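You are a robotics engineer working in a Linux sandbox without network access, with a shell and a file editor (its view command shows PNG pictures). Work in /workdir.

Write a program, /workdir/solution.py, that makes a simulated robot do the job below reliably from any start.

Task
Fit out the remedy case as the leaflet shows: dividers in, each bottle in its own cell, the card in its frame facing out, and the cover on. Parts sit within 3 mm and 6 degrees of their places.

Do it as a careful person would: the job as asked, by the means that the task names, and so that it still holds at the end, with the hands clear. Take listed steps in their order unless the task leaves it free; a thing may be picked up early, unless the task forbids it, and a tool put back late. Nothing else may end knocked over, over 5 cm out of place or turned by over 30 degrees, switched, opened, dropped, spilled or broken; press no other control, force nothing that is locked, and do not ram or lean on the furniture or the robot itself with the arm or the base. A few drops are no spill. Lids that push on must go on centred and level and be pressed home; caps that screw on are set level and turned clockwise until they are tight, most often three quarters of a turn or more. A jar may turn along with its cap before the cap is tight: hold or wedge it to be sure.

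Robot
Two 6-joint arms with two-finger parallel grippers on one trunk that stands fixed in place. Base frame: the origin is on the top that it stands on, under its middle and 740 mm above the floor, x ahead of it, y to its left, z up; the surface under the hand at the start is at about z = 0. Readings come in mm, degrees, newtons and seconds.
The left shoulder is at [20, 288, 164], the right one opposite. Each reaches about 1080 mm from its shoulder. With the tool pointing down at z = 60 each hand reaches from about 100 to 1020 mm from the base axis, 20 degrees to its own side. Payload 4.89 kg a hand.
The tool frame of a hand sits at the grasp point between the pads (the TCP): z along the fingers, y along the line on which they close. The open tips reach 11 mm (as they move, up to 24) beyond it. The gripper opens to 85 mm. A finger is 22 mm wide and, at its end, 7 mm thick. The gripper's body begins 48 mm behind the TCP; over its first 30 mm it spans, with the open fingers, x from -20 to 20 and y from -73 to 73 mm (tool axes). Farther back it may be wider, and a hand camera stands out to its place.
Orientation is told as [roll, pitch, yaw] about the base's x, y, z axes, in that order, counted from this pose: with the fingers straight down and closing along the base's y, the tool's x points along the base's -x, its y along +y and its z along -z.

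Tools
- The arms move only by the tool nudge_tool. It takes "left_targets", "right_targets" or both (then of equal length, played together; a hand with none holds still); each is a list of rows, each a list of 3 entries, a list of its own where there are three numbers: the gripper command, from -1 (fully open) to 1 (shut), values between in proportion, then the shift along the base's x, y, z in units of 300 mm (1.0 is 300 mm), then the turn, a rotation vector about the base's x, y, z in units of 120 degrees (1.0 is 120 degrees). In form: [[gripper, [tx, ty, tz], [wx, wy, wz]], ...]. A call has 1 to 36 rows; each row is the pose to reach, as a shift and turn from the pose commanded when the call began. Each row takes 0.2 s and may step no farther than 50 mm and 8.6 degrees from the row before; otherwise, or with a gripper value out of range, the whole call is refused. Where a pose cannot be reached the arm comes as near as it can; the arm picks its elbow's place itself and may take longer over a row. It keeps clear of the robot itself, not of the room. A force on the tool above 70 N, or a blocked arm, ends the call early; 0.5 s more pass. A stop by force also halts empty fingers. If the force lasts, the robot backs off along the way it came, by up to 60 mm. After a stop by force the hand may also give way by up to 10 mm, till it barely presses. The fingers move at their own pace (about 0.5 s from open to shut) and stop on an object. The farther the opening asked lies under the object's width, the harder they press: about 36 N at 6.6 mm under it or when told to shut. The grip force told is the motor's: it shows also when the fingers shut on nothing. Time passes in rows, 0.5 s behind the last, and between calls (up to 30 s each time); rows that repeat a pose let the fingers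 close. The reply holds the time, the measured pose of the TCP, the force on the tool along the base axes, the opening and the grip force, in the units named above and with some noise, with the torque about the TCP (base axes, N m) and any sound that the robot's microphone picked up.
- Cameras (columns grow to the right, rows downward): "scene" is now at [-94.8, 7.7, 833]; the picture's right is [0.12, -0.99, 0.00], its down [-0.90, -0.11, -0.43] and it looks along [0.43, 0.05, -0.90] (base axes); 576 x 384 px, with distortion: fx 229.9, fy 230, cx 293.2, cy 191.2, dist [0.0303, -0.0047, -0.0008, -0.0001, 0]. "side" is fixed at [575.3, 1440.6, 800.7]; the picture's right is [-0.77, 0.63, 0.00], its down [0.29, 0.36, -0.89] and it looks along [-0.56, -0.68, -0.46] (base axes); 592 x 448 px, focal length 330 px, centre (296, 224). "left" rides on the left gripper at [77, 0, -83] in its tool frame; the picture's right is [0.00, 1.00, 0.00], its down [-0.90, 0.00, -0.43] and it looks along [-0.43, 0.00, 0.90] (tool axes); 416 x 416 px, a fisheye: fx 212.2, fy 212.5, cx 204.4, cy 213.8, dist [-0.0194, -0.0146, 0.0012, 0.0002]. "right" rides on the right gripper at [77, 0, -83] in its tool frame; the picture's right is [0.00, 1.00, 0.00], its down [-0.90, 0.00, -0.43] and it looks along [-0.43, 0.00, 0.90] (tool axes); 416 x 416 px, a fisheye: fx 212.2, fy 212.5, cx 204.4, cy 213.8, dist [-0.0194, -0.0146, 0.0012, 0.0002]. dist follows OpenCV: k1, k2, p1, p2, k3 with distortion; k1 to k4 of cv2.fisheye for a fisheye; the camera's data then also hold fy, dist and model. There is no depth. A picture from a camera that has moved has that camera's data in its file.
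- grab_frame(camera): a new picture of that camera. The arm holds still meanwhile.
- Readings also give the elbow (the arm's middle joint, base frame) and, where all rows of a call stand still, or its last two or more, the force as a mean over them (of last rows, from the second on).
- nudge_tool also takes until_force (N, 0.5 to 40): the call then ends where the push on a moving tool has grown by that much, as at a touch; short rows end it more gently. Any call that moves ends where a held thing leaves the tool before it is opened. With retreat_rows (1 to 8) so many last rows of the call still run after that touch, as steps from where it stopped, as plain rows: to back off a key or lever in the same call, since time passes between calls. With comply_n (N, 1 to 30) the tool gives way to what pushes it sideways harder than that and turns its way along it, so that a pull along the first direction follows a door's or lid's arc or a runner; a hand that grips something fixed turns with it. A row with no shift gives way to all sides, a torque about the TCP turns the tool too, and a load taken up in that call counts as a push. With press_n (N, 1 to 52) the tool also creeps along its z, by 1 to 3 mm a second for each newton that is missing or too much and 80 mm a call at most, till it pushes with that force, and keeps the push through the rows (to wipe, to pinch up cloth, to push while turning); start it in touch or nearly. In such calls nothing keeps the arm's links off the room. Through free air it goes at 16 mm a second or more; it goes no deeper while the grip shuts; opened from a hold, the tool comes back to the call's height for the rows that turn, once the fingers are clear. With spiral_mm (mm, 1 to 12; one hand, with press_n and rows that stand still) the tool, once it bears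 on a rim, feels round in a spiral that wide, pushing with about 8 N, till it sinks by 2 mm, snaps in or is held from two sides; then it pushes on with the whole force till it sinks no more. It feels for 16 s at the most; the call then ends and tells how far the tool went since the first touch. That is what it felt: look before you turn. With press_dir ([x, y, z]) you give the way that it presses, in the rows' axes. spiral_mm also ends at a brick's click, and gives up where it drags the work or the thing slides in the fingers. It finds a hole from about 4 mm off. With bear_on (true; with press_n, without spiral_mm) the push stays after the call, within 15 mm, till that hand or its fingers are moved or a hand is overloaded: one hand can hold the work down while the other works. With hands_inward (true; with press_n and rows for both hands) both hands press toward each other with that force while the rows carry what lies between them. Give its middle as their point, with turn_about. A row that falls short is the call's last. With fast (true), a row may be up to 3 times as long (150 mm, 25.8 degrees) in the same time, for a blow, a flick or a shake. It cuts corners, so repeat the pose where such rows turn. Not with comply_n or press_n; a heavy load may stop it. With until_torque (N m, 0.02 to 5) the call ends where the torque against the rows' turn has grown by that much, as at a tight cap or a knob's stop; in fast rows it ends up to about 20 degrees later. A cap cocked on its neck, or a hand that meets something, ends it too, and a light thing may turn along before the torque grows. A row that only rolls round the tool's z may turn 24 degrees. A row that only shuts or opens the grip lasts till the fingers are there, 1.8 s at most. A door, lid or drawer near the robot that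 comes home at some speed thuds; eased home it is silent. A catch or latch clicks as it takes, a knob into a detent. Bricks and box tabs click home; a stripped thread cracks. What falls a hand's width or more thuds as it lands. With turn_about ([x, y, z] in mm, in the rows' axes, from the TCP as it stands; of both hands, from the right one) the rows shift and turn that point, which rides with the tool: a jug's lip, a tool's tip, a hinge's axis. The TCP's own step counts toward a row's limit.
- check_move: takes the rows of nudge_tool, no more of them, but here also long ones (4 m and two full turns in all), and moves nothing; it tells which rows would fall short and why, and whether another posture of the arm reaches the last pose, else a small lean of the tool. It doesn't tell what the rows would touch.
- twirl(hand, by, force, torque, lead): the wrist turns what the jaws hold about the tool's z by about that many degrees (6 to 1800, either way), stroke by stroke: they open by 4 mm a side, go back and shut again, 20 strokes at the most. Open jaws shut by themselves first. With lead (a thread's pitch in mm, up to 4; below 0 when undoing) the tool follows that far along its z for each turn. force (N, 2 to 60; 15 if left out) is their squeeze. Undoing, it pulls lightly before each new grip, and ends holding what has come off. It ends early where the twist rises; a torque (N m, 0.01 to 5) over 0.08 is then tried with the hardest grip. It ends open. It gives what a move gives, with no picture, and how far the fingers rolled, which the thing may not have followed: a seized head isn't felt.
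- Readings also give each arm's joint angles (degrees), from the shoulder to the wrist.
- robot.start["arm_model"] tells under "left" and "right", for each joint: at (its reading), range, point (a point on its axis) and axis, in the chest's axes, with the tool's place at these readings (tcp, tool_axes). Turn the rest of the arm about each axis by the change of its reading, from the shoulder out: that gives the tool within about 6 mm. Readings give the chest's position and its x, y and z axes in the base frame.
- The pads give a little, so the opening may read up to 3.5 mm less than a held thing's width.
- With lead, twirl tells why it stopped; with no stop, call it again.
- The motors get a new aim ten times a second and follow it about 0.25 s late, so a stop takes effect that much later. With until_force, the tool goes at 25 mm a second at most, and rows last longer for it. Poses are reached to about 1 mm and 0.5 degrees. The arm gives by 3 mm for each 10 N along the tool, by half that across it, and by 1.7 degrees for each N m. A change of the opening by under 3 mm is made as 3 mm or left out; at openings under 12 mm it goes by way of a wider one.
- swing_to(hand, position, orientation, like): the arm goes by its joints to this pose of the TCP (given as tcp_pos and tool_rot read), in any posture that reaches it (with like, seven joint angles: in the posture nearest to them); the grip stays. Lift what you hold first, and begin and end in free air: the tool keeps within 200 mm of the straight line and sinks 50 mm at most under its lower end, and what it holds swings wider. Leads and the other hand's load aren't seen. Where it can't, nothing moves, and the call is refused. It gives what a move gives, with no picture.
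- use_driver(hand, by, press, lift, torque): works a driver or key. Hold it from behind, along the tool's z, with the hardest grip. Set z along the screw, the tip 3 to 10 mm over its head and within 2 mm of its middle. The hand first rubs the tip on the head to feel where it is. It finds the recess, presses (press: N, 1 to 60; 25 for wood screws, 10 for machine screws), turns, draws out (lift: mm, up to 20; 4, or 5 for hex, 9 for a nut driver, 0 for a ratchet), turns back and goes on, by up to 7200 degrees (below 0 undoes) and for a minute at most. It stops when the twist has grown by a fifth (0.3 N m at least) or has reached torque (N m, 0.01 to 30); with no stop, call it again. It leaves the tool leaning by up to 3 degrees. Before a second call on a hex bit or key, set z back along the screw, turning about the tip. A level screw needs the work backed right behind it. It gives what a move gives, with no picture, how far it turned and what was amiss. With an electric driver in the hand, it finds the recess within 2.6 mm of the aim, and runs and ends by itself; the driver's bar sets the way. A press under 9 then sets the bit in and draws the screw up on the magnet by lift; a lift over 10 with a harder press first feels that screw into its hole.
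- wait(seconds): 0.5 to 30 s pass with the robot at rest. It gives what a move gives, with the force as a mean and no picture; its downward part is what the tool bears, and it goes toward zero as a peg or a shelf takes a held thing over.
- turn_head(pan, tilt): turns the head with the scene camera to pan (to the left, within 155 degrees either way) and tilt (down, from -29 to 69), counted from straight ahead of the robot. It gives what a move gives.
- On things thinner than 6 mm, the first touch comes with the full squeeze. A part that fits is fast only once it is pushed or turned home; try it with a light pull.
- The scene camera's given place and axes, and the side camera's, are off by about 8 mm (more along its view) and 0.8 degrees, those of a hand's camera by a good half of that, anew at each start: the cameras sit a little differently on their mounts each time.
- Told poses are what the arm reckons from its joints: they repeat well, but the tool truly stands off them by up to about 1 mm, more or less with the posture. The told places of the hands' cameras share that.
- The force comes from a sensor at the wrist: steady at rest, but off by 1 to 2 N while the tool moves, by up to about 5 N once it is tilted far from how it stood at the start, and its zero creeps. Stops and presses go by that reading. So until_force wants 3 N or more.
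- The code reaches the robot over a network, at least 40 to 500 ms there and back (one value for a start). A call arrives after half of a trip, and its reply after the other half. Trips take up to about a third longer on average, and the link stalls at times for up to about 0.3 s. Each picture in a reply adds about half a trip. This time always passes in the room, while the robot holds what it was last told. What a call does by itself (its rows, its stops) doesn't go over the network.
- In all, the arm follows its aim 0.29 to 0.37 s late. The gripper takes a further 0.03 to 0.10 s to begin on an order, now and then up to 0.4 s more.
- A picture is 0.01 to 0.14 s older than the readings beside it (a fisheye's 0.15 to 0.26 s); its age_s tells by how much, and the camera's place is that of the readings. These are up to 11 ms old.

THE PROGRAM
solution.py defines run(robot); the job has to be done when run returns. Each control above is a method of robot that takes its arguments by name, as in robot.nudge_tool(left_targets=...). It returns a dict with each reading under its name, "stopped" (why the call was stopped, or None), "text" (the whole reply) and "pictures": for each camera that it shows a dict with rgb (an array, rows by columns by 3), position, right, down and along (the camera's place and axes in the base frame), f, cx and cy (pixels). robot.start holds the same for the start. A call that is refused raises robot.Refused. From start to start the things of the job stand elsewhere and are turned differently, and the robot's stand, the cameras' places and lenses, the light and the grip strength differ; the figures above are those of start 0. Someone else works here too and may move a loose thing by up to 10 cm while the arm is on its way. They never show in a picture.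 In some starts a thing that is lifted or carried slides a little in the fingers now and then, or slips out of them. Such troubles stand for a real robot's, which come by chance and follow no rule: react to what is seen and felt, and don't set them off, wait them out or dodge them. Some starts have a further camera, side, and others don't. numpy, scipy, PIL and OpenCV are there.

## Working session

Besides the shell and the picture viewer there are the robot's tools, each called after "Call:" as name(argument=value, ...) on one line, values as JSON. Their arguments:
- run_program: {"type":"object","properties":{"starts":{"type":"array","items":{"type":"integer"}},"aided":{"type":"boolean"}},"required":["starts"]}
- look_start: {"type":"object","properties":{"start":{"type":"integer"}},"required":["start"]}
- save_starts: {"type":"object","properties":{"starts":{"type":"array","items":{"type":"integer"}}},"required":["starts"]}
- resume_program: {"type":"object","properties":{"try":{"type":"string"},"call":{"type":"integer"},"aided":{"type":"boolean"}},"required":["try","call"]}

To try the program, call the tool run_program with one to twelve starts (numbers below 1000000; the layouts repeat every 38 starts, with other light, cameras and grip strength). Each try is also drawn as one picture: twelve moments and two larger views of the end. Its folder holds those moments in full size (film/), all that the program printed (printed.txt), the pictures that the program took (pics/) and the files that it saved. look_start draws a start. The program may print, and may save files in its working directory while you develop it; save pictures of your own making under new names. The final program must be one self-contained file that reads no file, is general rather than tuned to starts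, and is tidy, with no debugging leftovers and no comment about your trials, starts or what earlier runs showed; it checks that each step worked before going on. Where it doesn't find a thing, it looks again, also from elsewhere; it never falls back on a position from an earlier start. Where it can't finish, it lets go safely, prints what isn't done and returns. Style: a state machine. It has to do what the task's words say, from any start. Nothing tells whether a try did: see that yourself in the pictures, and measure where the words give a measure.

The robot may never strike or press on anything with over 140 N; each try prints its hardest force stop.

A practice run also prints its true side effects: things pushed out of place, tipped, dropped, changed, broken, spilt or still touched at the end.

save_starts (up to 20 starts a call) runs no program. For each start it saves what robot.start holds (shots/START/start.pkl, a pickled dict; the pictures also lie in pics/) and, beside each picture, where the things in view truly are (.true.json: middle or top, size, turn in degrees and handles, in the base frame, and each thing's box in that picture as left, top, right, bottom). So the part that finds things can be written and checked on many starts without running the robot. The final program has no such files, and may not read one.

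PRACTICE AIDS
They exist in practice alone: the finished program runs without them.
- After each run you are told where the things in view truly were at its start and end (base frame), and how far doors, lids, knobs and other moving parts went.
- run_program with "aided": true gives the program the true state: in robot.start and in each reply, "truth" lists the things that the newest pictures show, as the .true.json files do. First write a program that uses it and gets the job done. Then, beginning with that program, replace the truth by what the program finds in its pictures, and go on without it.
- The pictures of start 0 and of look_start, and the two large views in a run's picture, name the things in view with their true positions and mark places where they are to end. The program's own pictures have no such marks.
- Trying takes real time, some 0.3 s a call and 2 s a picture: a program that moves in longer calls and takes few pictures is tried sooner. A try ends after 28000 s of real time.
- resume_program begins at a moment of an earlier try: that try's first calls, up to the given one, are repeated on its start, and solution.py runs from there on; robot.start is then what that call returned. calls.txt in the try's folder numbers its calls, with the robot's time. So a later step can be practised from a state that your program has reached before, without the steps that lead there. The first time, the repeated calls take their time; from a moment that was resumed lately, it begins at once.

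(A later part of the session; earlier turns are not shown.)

View /workdir/v/a.png

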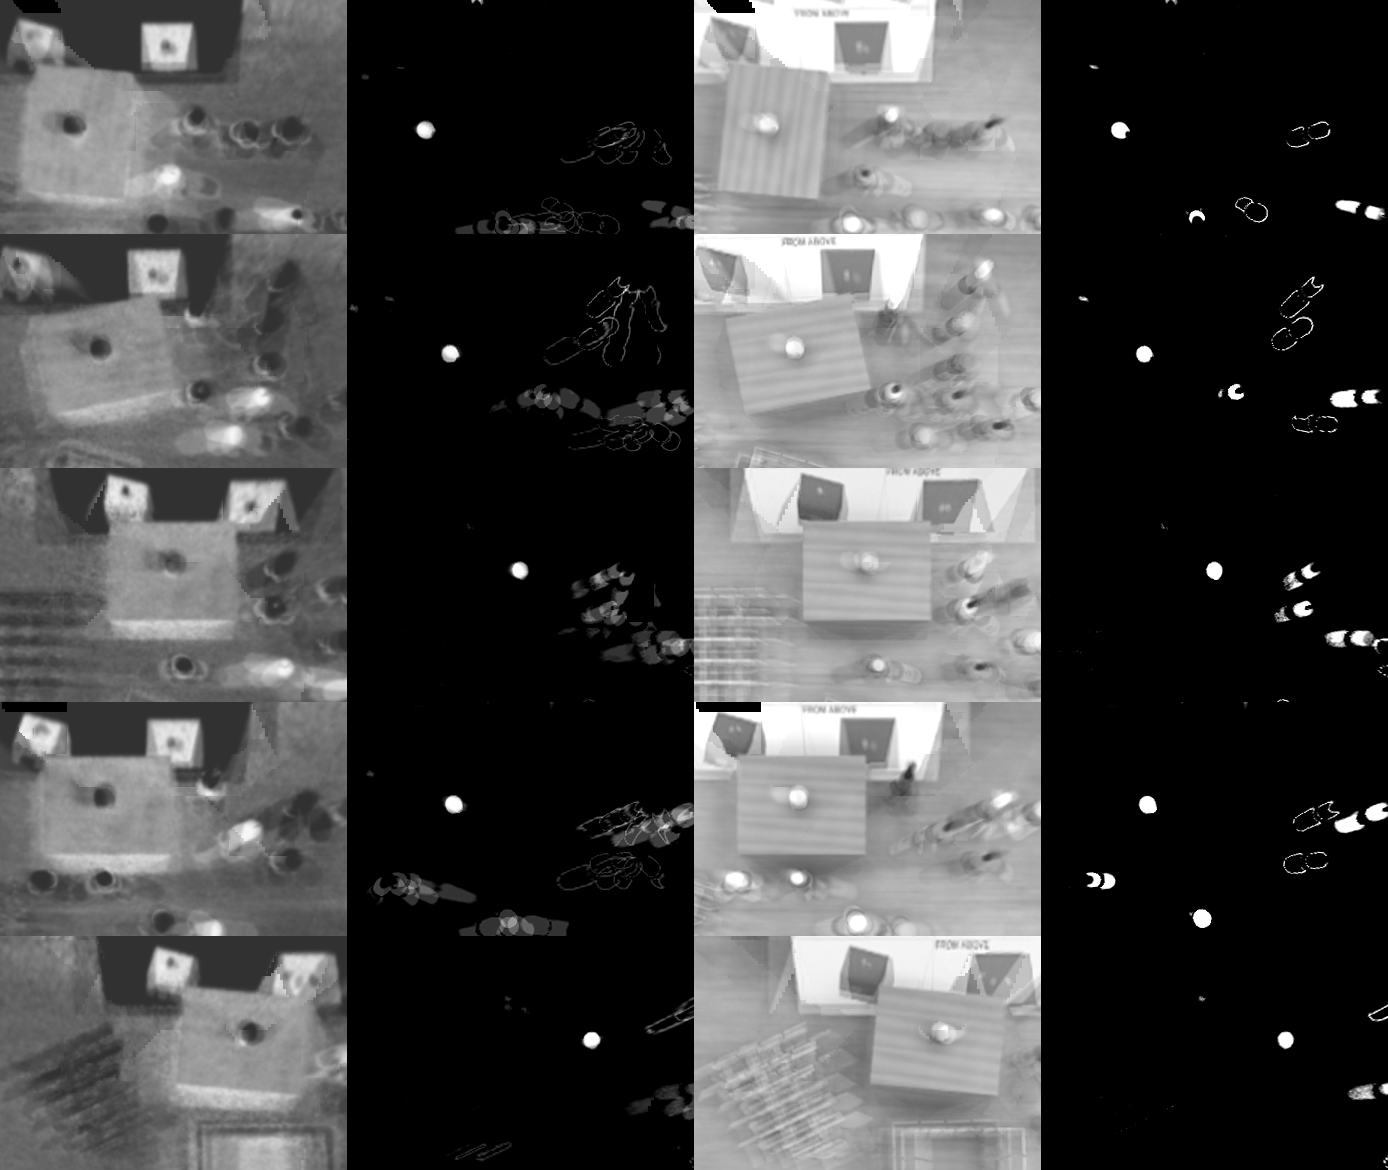

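```bash
cd /workdir; ls; ls src dev runs; wc -l src/*; cat src/a_head.py
```

```text
dev
pics
runs
shots
solution.py
src
start0
v
dev:
base.py
corr0L.npy
geo.py
lib.py
mounts.pkl
show.py
t1.py
t10.py
t11.py
t12.py
t13.py
t14.py
t15.py
t16.py
t17.py
t18.py
t19.py
t2.py
t20.py
t3.py
t4.py
t5.py
t6.py
t7.py
t8.py
t9.py

runs:
003_start29
004_start0
005_start0
006_start0
007_start0
008_start1
008_start14
008_start16
008_start20
008_start22
008_start23
008_start24
008_start3
008_start35
008_start5

src:
a_head.py
b_parts.py
c_gripper.py
d_vision.py
  191 src/a_head.py
  133 src/b_parts.py
   37 src/c_gripper.py
  363 src/d_vision.py
  724 total
"""Fits out the remedy case: dividers, bottles, card and cover.

All seeing is done with the two hand cameras, by fitting models of the parts to the pictures.
Lengths are in mm, angles in degrees, poses are 4 x 4 matrices in the base frame.
"""
import copy
import itertools
from dataclasses import dataclass
from enum import Enum, auto
from functools import cached_property

import cv2
import numpy as np
from numpy.linalg import inv, norm
from scipy import ndimage
from scipy.optimize import least_squares, linear_sum_assignment
from scipy.spatial.transform import Rotation


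# ---------------------------------------------------------------- geometry

def frame(x=0.0, y=0.0, z=0.0, yaw=0.0, pitch=0.0, roll=0.0):
    pose = np.eye(4)
    pose[:3, :3] = Rotation.from_euler("xyz", [roll, pitch, yaw], degrees=True).as_matrix()
    pose[:3, 3] = x, y, z
    return pose


def small_move(step):
    """The pose of a shift (first three numbers) and a rotation vector (last three)."""
    pose = np.eye(4)
    pose[:3, :3] = Rotation.from_rotvec(np.radians(step[3:6])).as_matrix()
    pose[:3, 3] = step[:3]
    return pose


def shifted(pose, shift):
    moved = pose.copy()
    moved[:3, 3] += shift
    return moved


def raised(pose, height):
    return shifted(pose, [0, 0, height])


def apply(pose, points):
    return np.asarray(points, float) @ pose[:3, :3].T + pose[:3, 3]


def turn_between(start, end):
    return Rotation.from_matrix(end[:3, :3] @ start[:3, :3].T).as_rotvec(degrees=True)


def gap_between(start, end):
    return norm(end[:3, 3] - start[:3, 3])


def blend(start, end, share):
    pose = shifted(start, share * (end[:3, 3] - start[:3, 3]))
    pose[:3, :3] = Rotation.from_rotvec(np.radians(share * turn_between(start, end))).as_matrix() @ start[:3, :3]
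    return pose


def yaw_of(pose):
    """Heading of a pose, taken from its y axis so that a pitch does not affect it."""
    return np.degrees(np.arctan2(-pose[0, 1], pose[1, 1]))


def tilt_of(pose):
    return np.degrees(np.arccos(np.clip(pose[2, 2], -1, 1)))


def wrap(angle):
    return (angle + 180) % 360 - 180


def unit(vectors):
    return vectors / (norm(vectors, axis=-1, keepdims=True) + 1e-12)


class Solid:
    """A thing made of boxes: (x0, x1, y0, y1, z0, z1, tone of the top, tone of the sides).

    The tones tell how bright it looks in the picture layer that it is seen by.
    """

    def __init__(self, boxes, layer="pale", background=2.5):
        table = np.array([(*box, 0, 0)[:8] for box in boxes], float)
        self.low = np.minimum(table[:, 0:6:2], table[:, 1:6:2])
        self.high = np.maximum(table[:, 0:6:2], table[:, 1:6:2])
        self.tones, self.layer, self.background = table[:, 6:], layer, background

    def cast(self, origin, rays):
        """For each ray, the multiple of it at which it meets the solid, and the tone there."""
        with np.errstate(divide="ignore", invalid="ignore"):
            first = (self.low - origin).T[:, None] / rays.T[..., None]
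            second = (self.high - origin).T[:, None] / rays.T[..., None]
        entries = np.minimum(first, second)
        enter, leave = entries.max(0), np.maximum(first, second).min(0)
        enter = np.where((enter <= leave) & (enter > 0), enter, np.inf)
        rows, box = np.arange(len(rays)), enter.argmin(1)
        reach, on_side = enter[rows, box], entries[:, rows, box].argmax(0) != 2
        return reach, np.where(np.isfinite(reach), self.tones[box, on_side.astype(int)], self.background)

    def distance(self, points):
        """How far the nearest of the points is from the solid; below zero if it is inside."""
        beyond = np.maximum(self.low.T[:, None] - points.T[..., None], points.T[..., None] - self.high.T[:, None])
        return (norm(np.maximum(beyond, 0), axis=0) + np.minimum(beyond.max(0), 0)).min(initial=np.inf)

    @cached_property
    def edges(self):
        points, directions = [], []
        for low, high, axis in ((low, high, axis) for low, high in zip(self.low, self.high) for axis in range(3)):
            length = high[axis] - low[axis]
            count = max(2 if length > 3 else 1, round(length / 4))
            others = [other for other in range(3) if other != axis]
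            for corner in itertools.product(*[(low[other], high[other]) for other in others]):
                line = np.empty((count, 3))
                line[:, axis], line[:, others] = low[axis] + (np.arange(count) + 0.5) * length / count, corner
                points.append(line)
                directions.append(np.tile(np.eye(3)[axis], (count, 1)))
        return np.concatenate(points), np.concatenate(directions)

    def outline(self, origin):
        """Points along the edges, and the edges' directions."""
        return self.edges


class Lathe:
    """A thing made of cylinders round its z axis: (radius, z0, z1, tone)."""

    def __init__(self, cylinders, layer=None):
        self.radii, self.bottoms, self.tops, self.tones = np.array([(*row, 0)[:4] for row in cylinders], float).T
        self.layer = layer

    def cast(self, origin, rays):
        flat = np.maximum((rays[:, :2] ** 2).sum(1), 1e-12)[:, None]
        nearest = -(rays[:, :2] @ origin[:2])[:, None] / flat
        with np.errstate(divide="ignore", invalid="ignore"):
            half = np.sqrt(nearest ** 2 - (origin[:2] @ origin[:2] - self.radii ** 2) / flat)
            first, second = (self.bottoms - origin[2]) / rays[:, 2:], (self.tops - origin[2]) / rays[:, 2:]
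        enter = np.maximum(nearest - half, np.minimum(first, second))
        leave = np.minimum(nearest + half, np.maximum(first, second))
        enter = np.where((enter <= leave) & (enter > 0), enter, np.inf)
        reach = enter.min(1)
        return reach, np.where(np.isfinite(reach), self.tones[enter.argmin(1)], 0.0)

    def distance(self, points):
        aside = norm(points[:, :2], axis=1)[:, None] - self.radii
        along = np.maximum(self.bottoms - points[:, 2:], points[:, 2:] - self.tops)
        outside = np.hypot(np.maximum(aside, 0), np.maximum(along, 0))
        return (outside + np.minimum(np.maximum(aside, along), 0)).min(initial=np.inf)

    @cached_property
    def edges(self):
        points, directions = [], []
        for radius, bottom, top in zip(self.radii, self.bottoms, self.tops):
            angles = np.linspace(0, 2 * np.pi, 4 * round(radius * 0.6), endpoint=False)
            ring = np.c_[np.cos(angles), np.sin(angles), 0 * angles]
            points += [ring * radius + [0, 0, z] for z in (bottom, top)]
            directions += [np.cross([0, 0, 1], ring)] * 2
        return np.concatenate(points), np.concatenate(directions)

    def outline(self, origin):
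        """Points along the rims and along the sides as seen from origin, and their directions."""
        points, directions = [self.edges[0]], [self.edges[1]]
        bearing, distance = np.arctan2(origin[1], origin[0]), norm(origin[:2])
        for radius, bottom, top in zip(self.radii, self.bottoms, self.tops):
            heights = np.arange(bottom + 1.5, top, 3.0)
            for angle in bearing + np.arccos(min(radius / (distance + 1e-9), 1)) * np.array([-1, 1]):
                points.append(np.outer(heights, [0, 0, 1]) + radius * np.array([np.cos(angle), np.sin(angle), 0]))
                directions.append(np.tile([0.0, 0, 1], (len(heights), 1)))
        return np.concatenate(points), np.concatenate(directions)


def clearance(body, pose, obstacles, enough=30.0):
    """The smallest gap between a body and the obstacles (body, pose), counted up to `enough`."""
    own = apply(pose, body.edges[0])
    gap = enough
    for other, other_pose in obstacles:
        theirs = apply(other_pose, other.edges[0])
        low, high = np.maximum(own.min(0), theirs.min(0)) - gap, np.minimum(own.max(0), theirs.max(0)) + gap
        if (low < high).all():
            near_own, near_theirs = (points[((points > low) & (points < high)).all(1)] for points in (own, theirs))
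            gap = min(gap, other.distance(apply(inv(other_pose), near_own)), body.distance(apply(inv(pose), near_theirs)))
        if gap < 0:
            break
    return gap
```

```bash
cd /workdir; cat src/b_parts.py src/c_gripper.py
```

```text
# ---------------------------------------------------------------- the parts

PALE, WALNUT, BRASS, SHADOW = (5.0, 4.0), (2.0, 1.0), (4.5, 3.5), (0.5, 0.5)
FLOOR_Z, WALL_Z, LINER_Z = 8.0, 40.0, 48.0
LONG_SLOTS, SHORT_SLOTS = (22.0, -22.0), (0.0, 44.0, -44.0)
LONG, SHORT, DIVIDER_HEIGHT = 179.0, 135.0, 32.0
CARD_WIDTH, CARD_HEIGHT = 60.0, 42.0
FRAME_Y, FRAME_FLOOR_Z, FRAME_TOP_Z = -77.7, 4.0, 37.5
COVER_HEIGHT, KNOB_TOP = 80.0, 102.0
RACK_Z, RACK_PITCH = 6.0, 36.0

DARK, BULB, WHITE, LABEL, COLLAR = 0.0, 0.2, 0.5, 4.0, 5.0
PROFILES = {
    "dropper": [(16.7, 3.5, 44, LABEL), (16.7, 44, 50, DARK), (12, 50, 60, DARK), (11.6, 60, 74.5, COLLAR),
                (5.5, 74.5, 103, BULB)],
    "spray": [(15.7, 3.5, 50.5, LABEL), (15.7, 50.5, 55, DARK), (11, 55, 62, DARK), (11.1, 62, 75, COLLAR),
              (8, 75, 93, WHITE)],
    "pill": [(17.1, 3.5, 43, LABEL), (17.1, 43, 47, DARK), (12, 47, 54, DARK), (13.1, 54, 69, COLLAR)],
}
# The leaflet's rows from the back to the front, each from left to right.
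ROWS = [("dropper", ("red", "yellow", "blue", "green")),
        ("spray", ("green", "yellow", "red", "blue")),
        ("pill", ("blue", "green", "yellow", "red"))]
COLOURS = ROWS[0][1]


def between_slots(end, slots, width):
    """The stretches from -end to end that remain when slots of that width are cut out."""
    cuts = [-end] + [slot + side * width / 2 for slot in sorted(slots) for side in (-1, 1)] + [end]
    return list(zip(cuts[::2], cuts[1::2]))


def moved_boxes(boxes, place):
    """The boxes at a place that is turned by a multiple of 90 degrees."""
    return [(*apply(place, np.reshape(box[:6], (3, 2)).T).T.round(6).ravel(), *box[6:]) for box in boxes]


def case_boxes():
    """The case: x to the right and y to the back as seen from its card frame, z up from the table."""
    boxes = [(-96, 96, -74, 74, 0, FLOOR_Z, 1.5, 1.0), (-33, 33, -74, -76.2, 2, FRAME_TOP_Z, *BRASS)]
    for side in (-1, 1):
        boxes += [(-96, 96, side * 68, side * 74, 0, WALL_Z, *WALNUT),
                  (side * 90, side * 96, -74, 74, 0, WALL_Z, *WALNUT),
                  (side * 31, side * 33, -74, -81, 2, FRAME_TOP_Z, *BRASS),
                  (side * 25, side * 33, -79.2, -81, 2, FRAME_TOP_Z, *BRASS),
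                  (-89, 89, side * 64.1, side * 68, FLOOR_Z, WALL_Z - 0.5, *SHADOW),
                  (side * 86.1, side * 90, -67, 67, FLOOR_Z, WALL_Z - 0.5, *SHADOW)]
        for z0, z1, width, trim in ((FLOOR_Z, WALL_Z, 4.6, 0.0), (WALL_Z, LINER_Z, 5.4, 0.5)):
            boxes += [(x0, x1, side * 64, side * (68 - trim), z0, z1, *PALE)
                      for x0, x1 in between_slots(90 - trim, SHORT_SLOTS, width)]
            boxes += [(side * 86, side * (90 - trim), y0, y1, z0, z1, *PALE)
                      for y0, y1 in between_slots(68 - trim, LONG_SLOTS, width)]
    return boxes


def divider_boxes(length):
    """A divider: x along it, z up from its lower edge."""
    middle, tones = DIVIDER_HEIGHT / 2, (5.5, 4.0)
    if length == LONG:
        return [(-length / 2, length / 2, -2, 2, 0, middle, 3.5, 4.0)] + [
            (x0, x1, -2, 2, middle, DIVIDER_HEIGHT, *tones) for x0, x1 in between_slots(length / 2, SHORT_SLOTS, 5.4)]
    return [(-length / 2, length / 2, -2, 2, middle, DIVIDER_HEIGHT, *tones)] + [
        (x0, x1, -2, 2, 0, middle, *tones) for x0, x1 in between_slots(length / 2, LONG_SLOTS, 4.6)]


CASE_BODY = Solid([(-96, 96, -74, 74, 0, FLOOR_Z), (-33, 33, -74, -81, 0, FRAME_TOP_Z)] + [
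    box for side in (-1, 1) for box in (
        (-96, 96, side * 64, side * 74, 0, WALL_Z), (side * 86, side * 96, -74, 74, 0, WALL_Z),
        (-90, 90, side * 64, side * 68, 0, LINER_Z), (side * 86, side * 90, -68, 68, 0, LINER_Z))])
# The rack: y runs from the card to the long dividers.
RACK_BOXES = [(-50, 50, -120, 84, 0, RACK_Z, 2.6, 2.0), (16, 28, -120, 84, RACK_Z, 16, 3.0, 2.0),
              (-16, -28, -120, 84, RACK_Z, 16, 3.0, 2.0)]
RACK_BODY = Solid(RACK_BOXES)
# The leaflet's board: its foot lies along y at the origin, and it leans toward +x.
LEAFLET_LEAN, LEAFLET_WIDTH = 28.0, 426.0
LEAFLET_BODY = Solid([(0, 40, -LEAFLET_WIDTH / 2 - 8, LEAFLET_WIDTH / 2 + 8, 0, 380)])

ANY_YAW = tuple(range(0, 360, 15))


@dataclass(eq=False)
class Part:
    name: str
    kind: str
    looks: list                 # models by which it is seen
    body: object                # model by which it is kept clear of
    home: np.ndarray            # its place in the case's frame
    tips_z: float               # how high above its foot the finger tips take it
    width: float                # its width there
    grip_yaws: tuple            # from where it can be taken
    home_yaws: tuple            # how it may be turned at its place
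    boxes: list = None
    in_rack: np.ndarray = None  # its place in the rack's frame
    pose: np.ndarray = None
    fitted: bool = False
    tries: int = 0

    @property
    def is_bottle(self):
        return self.kind in PROFILES

    @property
    def colour(self):
        return self.looks[0].layer


def make_parts():
    """The parts in the leaflet's order."""
    parts = []
    homes = [frame(0, y, FLOOR_Z) for y in LONG_SLOTS] + [frame(x, 0, FLOOR_Z, 90) for x in SHORT_SLOTS]
    for index, home in enumerate(homes):
        boxes = divider_boxes(LONG if index < 2 else SHORT)
        name = f"long divider {index + 1}" if index < 2 else f"short divider {index - 1}"
        parts.append(Part(name, "divider", [Solid(boxes)], Solid(boxes), home, 17, 4, (0, 180), (0, 180),
                          boxes, frame(0, RACK_PITCH * (2 - index), RACK_Z)))
    for row, (kind, colours) in enumerate(ROWS):
        radius, collar_z = next(cylinder[:2] for cylinder in PROFILES[kind] if cylinder[3] == COLLAR)
        for column, colour in enumerate(colours):
            body = Lathe(PROFILES[kind], colour)
            home = frame(44 * column - 66, 44 - 44 * row, FLOOR_Z)
            parts.append(Part(f"{colour} {kind} bottle", kind, [body], body, home, collar_z + 1, 2 * radius, ANY_YAW, ANY_YAW))
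    # The card has its print toward -y.
    boxes = [(-CARD_WIDTH / 2, CARD_WIDTH / 2, -1, 1, 0, CARD_HEIGHT, 5.5, 5.0)]
    parts.append(Part("card", "card", [Solid(boxes)], Solid(boxes), frame(0, FRAME_Y, FRAME_FLOOR_Z), 30, 2,
                      (0, 180), (0,), boxes, frame(0, -3 * RACK_PITCH, RACK_Z)))
    box = (-96, 96, -74, 74, 0, COVER_HEIGHT)
    looks = [Solid([(*box, 2.5, 0.5)]), Solid([(*box, 3.0, 3.0)], "walnut", 0.0),
             Lathe([(12.5, KNOB_TOP - 3, KNOB_TOP, COLLAR)], "yellow")]
    parts.append(Part("cover", "cover", looks, Solid([box, (-12, 12, -12, 12, 0, KNOB_TOP)]), frame(0, 0, WALL_Z),
                      85, 25, tuple(range(0, 360, 30)), (0, 180)))
    return parts


# ---------------------------------------------------------------- the gripper

# A hand's pose is that of its TCP with z up along the wrist, x away from the camera and y along
# the line on which the fingers close; with no yaw, pitch or roll the fingers point straight down.
CAMERA_PLACE = np.array([-77.0, 0.0, 82.6])
WRIST_HEIGHT = 242.0
FULLY_OPEN = 85.0


def tip_depth(opening):
    """How far the finger tips reach beyond the TCP."""
    return float(np.interp(opening, [0, 20, 42, 64, 85], [24, 24, 22, 18, 11]))


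def finger_boxes(opening):
    half, tip = opening / 2, -tip_depth(opening)
    boxes = [(-22, 22, -42, 42, 53, 90)]
    for side in (-1, 1):
        boxes += [(-11, 11, side * half, side * (half + 6.5), tip, tip + 10),
                  (-11, 11, side * half, side * (half + 11.5), tip + 10, tip + 42),
                  (-20, 20, side * (half + 4), side * (half + 31), tip + 42, tip + 66),
                  (-20, 20, side * min(half + 4, 14), side * (61 + half / 3), tip + 66, 85)]
    return boxes


def hand_body(opening):
    """The fingers with the camera and the wrist."""
    return Solid(finger_boxes(opening) + [(-98, -20, -22, 22, 66, 125), (-42, 42, -42, 42, 85, 280)])


def finger_screen(opening):
    """What the fingers hide from the camera."""
    screen = Solid(finger_boxes(opening))
    screen.low, screen.high = screen.low - 1.5, screen.high + 1.5
    return screen
```

```bash
cd /workdir; cat src/d_vision.py
```

```text
# ---------------------------------------------------------------- seeing

WORK_X, WORK_Y = (-30.0, 700.0), (-520.0, 640.0)


def on_work_area(point):
    return WORK_X[0] < point[0] < WORK_X[1] and WORK_Y[0] < point[1] < WORK_Y[1]


def ramp(values, start, end):
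    return np.clip((values - start) / (end - start), 0, 1)


def colour_layers(rgb, table_colour):
    """Splits a picture into layers by colour, with the wooden table as the reference for the light."""
    red, green, blue = np.moveaxis(rgb * np.float32([1.0, 0.75, 0.55] / table_colour), -1, 0)
    most, least = np.maximum.reduce([red, green, blue]), np.minimum.reduce([red, green, blue])
    excess = {"red": red - 1.8 * green - 0.2,
              "yellow": np.minimum(2.1 * green - blue - 1.2 * red, 3.0 * (red - 0.8 * green)),
              "green": 2.0 * np.minimum(green - 1.15 * red, green - 1.15 * blue),
              "blue": np.minimum(blue - 1.3 * red, 2.5 * (blue - green))}
    layers = {name: 0.7 * np.maximum(values, 0) for name, values in excess.items()}
    layers.update({"is " + name: ramp((values - 0.05) / (most + 0.3), 0.0, 0.12) for name, values in excess.items()})
    layers["is white"] = ramp(least, 0.6, 1.1) * ramp(least / (most + 0.01), 0.6, 0.75)
    layers["is dark"] = ramp(most, 0.9, 0.5)
    layers["pale"] = np.sqrt(np.maximum(0.62 * red + 0.72 * green - 0.3 * blue, 0) + 0.05)
    redness = (red - green) / (red + green + 0.1) - 0.5 * (green - blue) / (green + blue + 0.1)
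    layers["walnut"] = cv2.GaussianBlur(5 * np.clip(redness, 0.03, 0.15), None, 1.0)
    return layers


class View:
    """One picture of a hand camera. `camera` is its pose: x right, y down, z along the view."""

    def __init__(self, picture, camera, screens, table_colour):
        self.rgb = np.asarray(picture["rgb"], np.float32)
        self.focal = np.array([picture["f"], picture.get("fy", picture["f"])], float)
        self.centre = np.array([picture["cx"], picture["cy"]], float)
        self.distortion = np.array(picture["dist"], float)
        self.camera, self.screens = camera, screens
        self.layers = colour_layers(self.rgb, table_colour)

    @property
    def origin(self):
        return self.camera[:3, 3]

    def behind(self, screens):
        """The same view, knowing of further things (body, pose) that may hide others."""
        view = copy.copy(self)
        view.screens = self.screens + screens
        return view

    def lens(self, angle):
        return np.polyval(np.r_[self.distortion[::-1], 1], angle ** 2)

    def project(self, points, camera=None):
        camera = self.camera if camera is None else camera
        local = (np.asarray(points, float) - camera[:3, 3]) @ camera[:3, :3]
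        radius = np.hypot(local[..., 0], local[..., 1]) + 1e-9
        angle = np.minimum(np.arctan2(radius, local[..., 2]), 1.4)
        return local[..., :2] * (angle * self.lens(angle) / radius)[..., None] * self.focal + self.centre

    def rays(self, pixels):
        plane = (np.asarray(pixels, float) - self.centre) / self.focal
        angle = bent = np.minimum(norm(plane, axis=-1), 1.2)
        for _ in range(6):
            angle = bent / self.lens(angle)
        local = np.concatenate([unit(plane) * np.sin(angle)[..., None], np.cos(angle)[..., None]], -1)
        return local @ self.camera[:3, :3].T

    def on_plane(self, pixels, z):
        rays = self.rays(pixels)
        return self.origin + rays * ((z - self.origin[2]) / np.minimum(rays[..., 2], -1e-3))[..., None]

    def sample(self, layer, pixels):
        grid = np.float32(pixels).reshape(-1, pixels.shape[-2], 2)
        values = cv2.remap(self.layers[layer], grid, None, cv2.INTER_CUBIC, borderMode=cv2.BORDER_REPLICATE)
        return values.reshape(pixels.shape[:-1])

    def shows(self, points):
        """Which points lie inside the picture with nothing known in front of them."""
        pixels = self.project(points)
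        seen = (norm(pixels - self.centre, axis=1) < 218) & (pixels > 5).all(1)
        seen &= (pixels < np.array(self.rgb.shape[1::-1]) - 6).all(1)
        for body, pose in self.screens:
            back = inv(pose)
            origin = apply(back, self.origin)
            seen[seen] = body.cast(origin, apply(back, points[seen]) - origin)[0] > 0.99
        return seen

    def from_above(self, layer, z, xs, ys):
        """A layer laid out on the level plane at height z, and where it is valid."""
        points = np.stack(np.broadcast_arrays(xs[None, :], ys[:, None], z), -1)
        coarse = points[::3, ::3]
        seen = self.shows(coarse.reshape(-1, 3)).reshape(coarse.shape[:2])
        return self.sample(layer, self.project(points)), cv2.resize(np.float32(seen), points.shape[1::-1]) > 0.99

    def mean_over(self, layer, points):
        """The mean of a layer over those of the points that are in view, and their share."""
        seen = self.shows(points)
        return float(self.sample(layer, self.project(points)) @ seen / (seen.sum() + 1e-9)), seen.mean()


def match_edges(view, model, pose, search):
    """Looks for a model's outlines within `search` pixels of where they should appear.

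    Gives the model's points, the pixels found, the normals in the picture and the edges' strengths.
    """
    origin = apply(inv(pose), view.origin)
    points, directions = model.outline(origin)
    rays = points - origin
    keep = (model.cast(origin, rays)[0] > 0.995) & (norm(np.cross(unit(rays), directions), axis=1) > 0.25)
    keep[keep] = view.shows(apply(pose, points[keep]))
    points, directions, rays = points[keep], directions[keep], rays[keep]
    aside = unit(np.cross(rays, directions)) * 0.003 * norm(rays, axis=1, keepdims=True)
    (reach_a, tone_a), (reach_b, tone_b) = model.cast(origin, rays + aside), model.cast(origin, rays - aside)
    keep = (abs(tone_a - tone_b) >= 1.5) & (np.minimum(reach_a, reach_b) < 1.05)
    if not keep.any():
        return np.empty((0, 3)), np.empty((0, 2)), np.empty((0, 2)), np.empty(0)
    points, directions, to_bright = points[keep], directions[keep], (aside * np.sign(tone_a - tone_b)[:, None])[keep]
    pixels = view.project(apply(pose, points))
    tangents = unit(view.project(apply(pose, points + directions * 0.1)) - pixels)
    normals = tangents[:, ::-1] * [1, -1]
    normals *= np.sign(((view.project(apply(pose, points + to_bright)) - pixels) * normals).sum(1))[:, None]
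    distinct = np.unique(np.round(np.c_[pixels / 2, normals]), axis=0, return_index=True)[1]
    points, pixels, tangents, normals = points[distinct], pixels[distinct], tangents[distinct], normals[distinct]

    steps = np.arange(-search - 1.5, search + 1.51, 0.25)
    lines = pixels[:, None] + steps[None, :, None] * normals[:, None]
    profile = np.mean([view.sample(model.layer, lines + side * tangents[:, None]) for side in (-1, 0, 1)], 0)
    slope = 4 * ndimage.gaussian_filter1d(profile, 2.5, axis=1, order=1, mode="nearest")
    inner = slope[:, 1:-1]
    is_peak = (inner >= slope[:, :-2]) & (inner > slope[:, 2:]) & (abs(steps[1:-1]) <= search)
    best = (is_peak * inner * np.exp(-0.5 * (steps[1:-1] / search) ** 2)).argmax(1)
    rows = np.arange(len(points))
    before, peak, after = slope[rows, best], slope[rows, best + 1], slope[rows, best + 2]
    offset = steps[best + 1] + 0.25 * np.clip((after - before) / (4 * peak - 2 * before - 2 * after + 1e-9), -1, 1)
    return points, pixels + offset[:, None] * normals, normals, np.maximum(peak, 0) * is_peak[rows, best]


@dataclass
class Fit:
    pose: np.ndarray
    quality: float       # the share of the outline that was found
    count: int           # the number of points on the outline that are in view
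    mount: np.ndarray    # the correction of the camera's place on the hand

    @property
    def merit(self):
        return self.quality * self.count / (self.count + 15)


ON_TABLE = (30, 30, 0, 0, 0, 20)


def fit_model(views, models, pose, freedom=ON_TABLE, searches=(6, 3, 2), mount_freedom=(0,) * 6):
    """Moves a thing until the outlines of its models agree with the pictures.

    `freedom` tells how far the pose may be off along and about its own axes, `mount_freedom` the
    same for the camera on the hand. The last unknown is how much bright areas spread in a picture.
    """
    spread = np.r_[freedom, mount_freedom, 0.5]
    free, values = spread > 0, np.zeros(13)
    for search in searches:
        matches = []
        for view, model in itertools.product(views, models):
            corrected = view.behind([])
            corrected.camera = view.camera @ small_move(values[6:12])
            matches.append((view, *match_edges(corrected, model, pose @ small_move(values), search)))
        strengths = np.concatenate([match[4] for match in matches])
        if len(strengths) < 8:
            return Fit(pose, 0.0, len(strengths), np.eye(4))

        def misses(guess):
            values[free] = guess
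            moved, mount = pose @ small_move(values), small_move(values[6:12])
            return values[12] + np.concatenate([
                ((view.project(apply(moved, points), view.camera @ mount) - found) * normals).sum(1)
                for view, points, found, normals, _ in matches])

        def costs(guess):
            miss, scale = misses(guess), max(search / 5, 0.5)
            softened = np.sign(miss) * scale * np.sqrt(np.log1p((miss / scale) ** 2))
            return np.r_[softened * np.clip(strengths / 0.06, 0, 1), guess / spread[free]]

        miss = misses(least_squares(costs, values[free], max_nfev=12).x)
    quality = float(np.mean((abs(miss) < 1.0) * np.clip(strengths / 0.04, 0, 1)))
    return Fit(pose @ small_move(values), quality, len(miss), small_move(values[6:12]))


def best_fit(views, models, guesses, freedom=ON_TABLE, searches=(6, 3, 2)):
    fits = [fit_model(views, models, guess, freedom, searches) for guess in guesses]
    return max(fits, key=lambda fit: fit.merit, default=Fit(None, 0.0, 0, np.eye(4)))


def guess_by_bars(views, bars, z, count, yaws=range(0, 360, 3)):
    """Poses at which bright level bars (x0, x1, y0, y1) at height z match the pictures best."""
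    cell = 2.5
    origins = np.array([view.origin for view in views])
    xs, ys = (np.arange(max(low - 100, centres.min() - 330), min(high + 100, centres.max() + 330), cell)
              for (low, high), centres in zip((WORK_X, WORK_Y), origins.T))
    total, weights = np.zeros((2, len(ys), len(xs)), np.float32)
    for view in views:
        plane, seen = view.from_above("pale", z, xs, ys)
        ridges = np.tanh((cv2.GaussianBlur(plane, None, 0.8) - cv2.GaussianBlur(plane, None, 3.5)) / 0.08)
        offset = np.hypot(xs[None, :] - view.origin[0], ys[:, None] - view.origin[1])
        weight = np.float32(seen / (1 + (offset / 200) ** 4))
        total, weights = total + ridges * weight, weights + weight
    ridges = total / (weights + 0.03)
    half = int(np.abs(bars).max() * 1.42 / cell) + 1
    dots = np.concatenate([np.linspace([x0, y0, 0], [x1, y1, 0], 80) for x0, x1, y0, y1 in bars])
    found = []
    for yaw in yaws:
        pattern = np.zeros((2 * half + 1, 2 * half + 1), np.float32)
        columns, rows = (np.round(apply(frame(yaw=yaw), dots)[:, :2] / cell).astype(int) + half).T
        pattern[rows, columns] = 1
        scores = cv2.filter2D(ridges, -1, pattern / pattern.sum(), borderType=cv2.BORDER_CONSTANT)
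        row, column = np.unravel_index(scores.argmax(), scores.shape)
        found.append((scores[row, column], xs[column], ys[row], yaw))
    chosen = []
    for _, x, y, yaw in sorted(found, reverse=True):
        if all(np.hypot(x - other[0], y - other[1]) > 15 or abs(wrap(yaw - other[2])) > 12 for other in chosen):
            chosen.append((x, y, yaw))
    return [frame(x, y, 0, yaw) for x, y, yaw in chosen[:count]]


def grid_points(xs, ys, zs):
    return np.array(list(itertools.product(xs, ys, zs)), float)


def find_case(views, model):
    ring = [(-88, 88, side * 66, side * 66) for side in (-1, 1)] + [(side * 88, side * 88, -66, 66) for side in (-1, 1)]
    return best_fit(views, [model], guess_by_bars(views, ring, LINER_Z - 4, 3, range(0, 180, 3)))


def frame_side(views, pose):
    """Of the case's pose and its half turn, the one that has the brass frame at its front."""
    points = grid_points(range(-32, 33, 2), (-75, -76.5, -78), (FRAME_TOP_Z,))
    return max((pose, pose @ frame(yaw=180)),
               key=lambda side: sum(np.prod(view.mean_over("is yellow", apply(side, points))) for view in views))


def find_cover(views, cover, z=0.0):
    """Looks for the cover under each yellow spot that could be its knob."""
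    knobs = []
    for view in views:
        for centre in blob_centres(view, "yellow", least_area=25):
            place = view.on_plane(centre, z + KNOB_TOP - 2)
            if on_work_area(place) and all(norm(place - other) > 8 for other in knobs):
                knobs.append(place)
    inside = grid_points(range(-88, 89, 16), range(-66, 67, 12), (COVER_HEIGHT,))
    ring = np.concatenate([np.linspace([-96, side * 74, 0], [96, side * 74, 0], 30) for side in (-1, 1)]
                          + [np.linspace([side * 96, -74, 0], [side * 96, 74, 0], 24) for side in (-1, 1)])

    def contrast(pose):
        points = [apply(pose, shape) for shape in (inside, ring * 0.93 + inside[0] * [0, 0, 1], ring * 1.07 + inside[0] * [0, 0, 1])]
        total = 0.0
        for view in views:
            (middle, share), (within, _), (beyond, _) = (view.mean_over("walnut", shape) for shape in points)
            total += share * (middle + 2 * (within - beyond))
        return total

    knobs.sort(key=lambda place: -contrast(frame(*place[:2], z)))
    guesses = [frame(*place[:2], z, yaw) for place in knobs[:3] for yaw in range(0, 180, 6)]
    return best_fit(views, cover.looks, sorted(guesses, key=contrast)[-3:])


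def find_leaflet(views):
    """The pose of the leaflet's board, by the white along its foot and its sides."""
    def border(inset):
        half = LEAFLET_WIDTH / 2 - inset
        corners = [(0, -half, 150), (0, -half, inset), (0, half, inset), (0, half, 150)]
        return np.concatenate([np.linspace(start, end, 12) for start, end in zip(corners, corners[1:])])

    places = grid_points(range(440, 760, 8), range(-400, 500, 15), (0,))
    scores = np.zeros(len(places))
    for view, (inset, sign) in itertools.product(views, ((10, 1), (-10, -1))):
        points = places[:, None] + apply(frame(pitch=LEAFLET_LEAN), border(inset))
        scores += sign * view.sample("is white", view.project(points)).sum(1)
    return frame(*places[scores.argmax()], pitch=LEAFLET_LEAN)


def blob_centres(view, colour, least_area=5):
    mask = np.uint8(view.layers["is " + colour] > 0.6)
    _, _, stats, centres = cv2.connectedComponentsWithStats(mask)
    return [centre for centre, area in zip(centres[1:], stats[1:, cv2.CC_STAT_AREA]) if area >= least_area]


def match_bottle(view, body, pose, reach):
    """Compares a drawing of a bottle with the picture, shifted by up to `reach` pixels.

    Gives the agreement (about 1 at most), the number of pixels compared and the best shift.
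    """
    corners = view.project(apply(pose, grid_points((-18, 18), (-18, 18), (0, body.tops.max()))))
    low = np.maximum(corners.min(0).astype(int) - 3, reach)
    high = np.minimum(corners.max(0).astype(int) + 4, np.array(view.rgb.shape[1::-1]) - reach)
    if (high - low < 6).any():
        return 0.0, 0, np.zeros(2)
    pixels = np.stack(np.meshgrid(np.arange(low[0], high[0]), np.arange(low[1], high[1])), -1)
    rays = view.rays(pixels.reshape(-1, 2))
    distance, tone = body.cast(apply(inv(pose), view.origin), rays @ pose[:3, :3])
    hit = np.isfinite(distance)
    seen = hit.copy()
    seen[hit] = view.shows(view.origin + rays[hit] * distance[hit, None])
    if seen.sum() < max(25, 0.35 * hit.sum()):
        return 0.0, 0, np.zeros(2)
    hit, seen, tone = (values.reshape(pixels.shape[:2]) for values in (hit, seen, tone))
    window = np.s_[low[1] - reach:high[1] + reach, low[0] - reach:high[0] + reach]
    tinted, white, dark = (view.layers["is " + name][window] for name in (body.layer, "white", "dark"))
    regions = [(seen & (tone == COLLAR), 2 * tinted - 1),
               (seen & (tone == LABEL), 2 * np.maximum(tinted, 0.85 * white) - 1),
               (seen & (tone == DARK), dark * (1 - tinted) - 0.7 * tinted - white),
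               (seen & (tone == BULB), 2.5 * (dark * (1.5 - tinted) - 0.5 - 0.5 * white)),
               (seen & (tone == WHITE), 1.5 * (2 * white - 1)),
               (ndimage.binary_dilation(hit, iterations=3) & ~ndimage.binary_dilation(hit), -tinted)]
    scores = sum(cv2.matchTemplate(layer, np.float32(mask), cv2.TM_CCORR) for mask, layer in regions)
    row, column = np.unravel_index(scores.argmax(), scores.shape)
    return float(scores[row, column] / seen.sum()), int(seen.sum()), np.array([column, row]) - reach


def slide_bottle(view, body, pose, reaches=(10, 4, 2)):
    """Slides a bottle over the table to where it matches the picture best."""
    agreement = 0.0
    for reach in reaches:
        agreement, area, shift = match_bottle(view, body, pose, reach)
        if not area:
            break
        middle = apply(pose, [0, 0, 45])
        pose = shifted(pose, view.on_plane(view.project(middle) + shift, middle[2]) - middle)
    return agreement, pose


def spot_bottles(views, colour, allowed):
    """Finds the bottles of a colour that stand on the table at allowed places: {kind: pose}."""
    bodies = {kind: Lathe(profile, colour) for kind, profile in PROFILES.items()}
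    guesses = []
    for view in views:
        for centre, z in itertools.product(blob_centres(view, colour), (25, 68)):
            place = view.on_plane(centre, z)
            if not allowed(place) or norm(place[:2] - view.origin[:2]) > 280:
                continue
            for kind, body in bodies.items():
                if not any(kind == other_kind and norm(place[:2] - other[:2, 3]) < 6 for other_kind, other in guesses):
                    agreement, pose = slide_bottle(view, body, frame(*place[:2]), (8, 3))
                    if agreement > 0.25 and allowed(pose[:3, 3]):
                        guesses.append((kind, pose))
    rated = []
    for kind, pose in guesses:
        near = [view for view in views if norm(pose[:2, 3] - view.origin[:2]) < 330]
        agreements, areas = np.array([match_bottle(view, bodies[kind], pose, 1)[:2] for view in near] + [(0, 0)]).T
        rated.append((np.maximum(agreements, 0) ** 2 @ areas / (areas.sum() + 150) ** 0.5, kind, pose))
    sites = []
    for rating, kind, pose in sorted(rated, key=lambda entry: -entry[0]):
        site = next((site for site in sites if gap_between(site["centre"], pose) < 30), None)
        if site is None:
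            sites.append(site := {"centre": pose})
        site.setdefault(kind, (rating, pose))
    kinds = list(bodies)
    ratings = np.array([[site.get(kind, (0,))[0] for site in sites] for kind in kinds])
    pairs = zip(*linear_sum_assignment(ratings, maximize=True))
    return {kinds[row]: sites[column][kinds[row]][1] for row, column in pairs if ratings[row, column] > 2}
```

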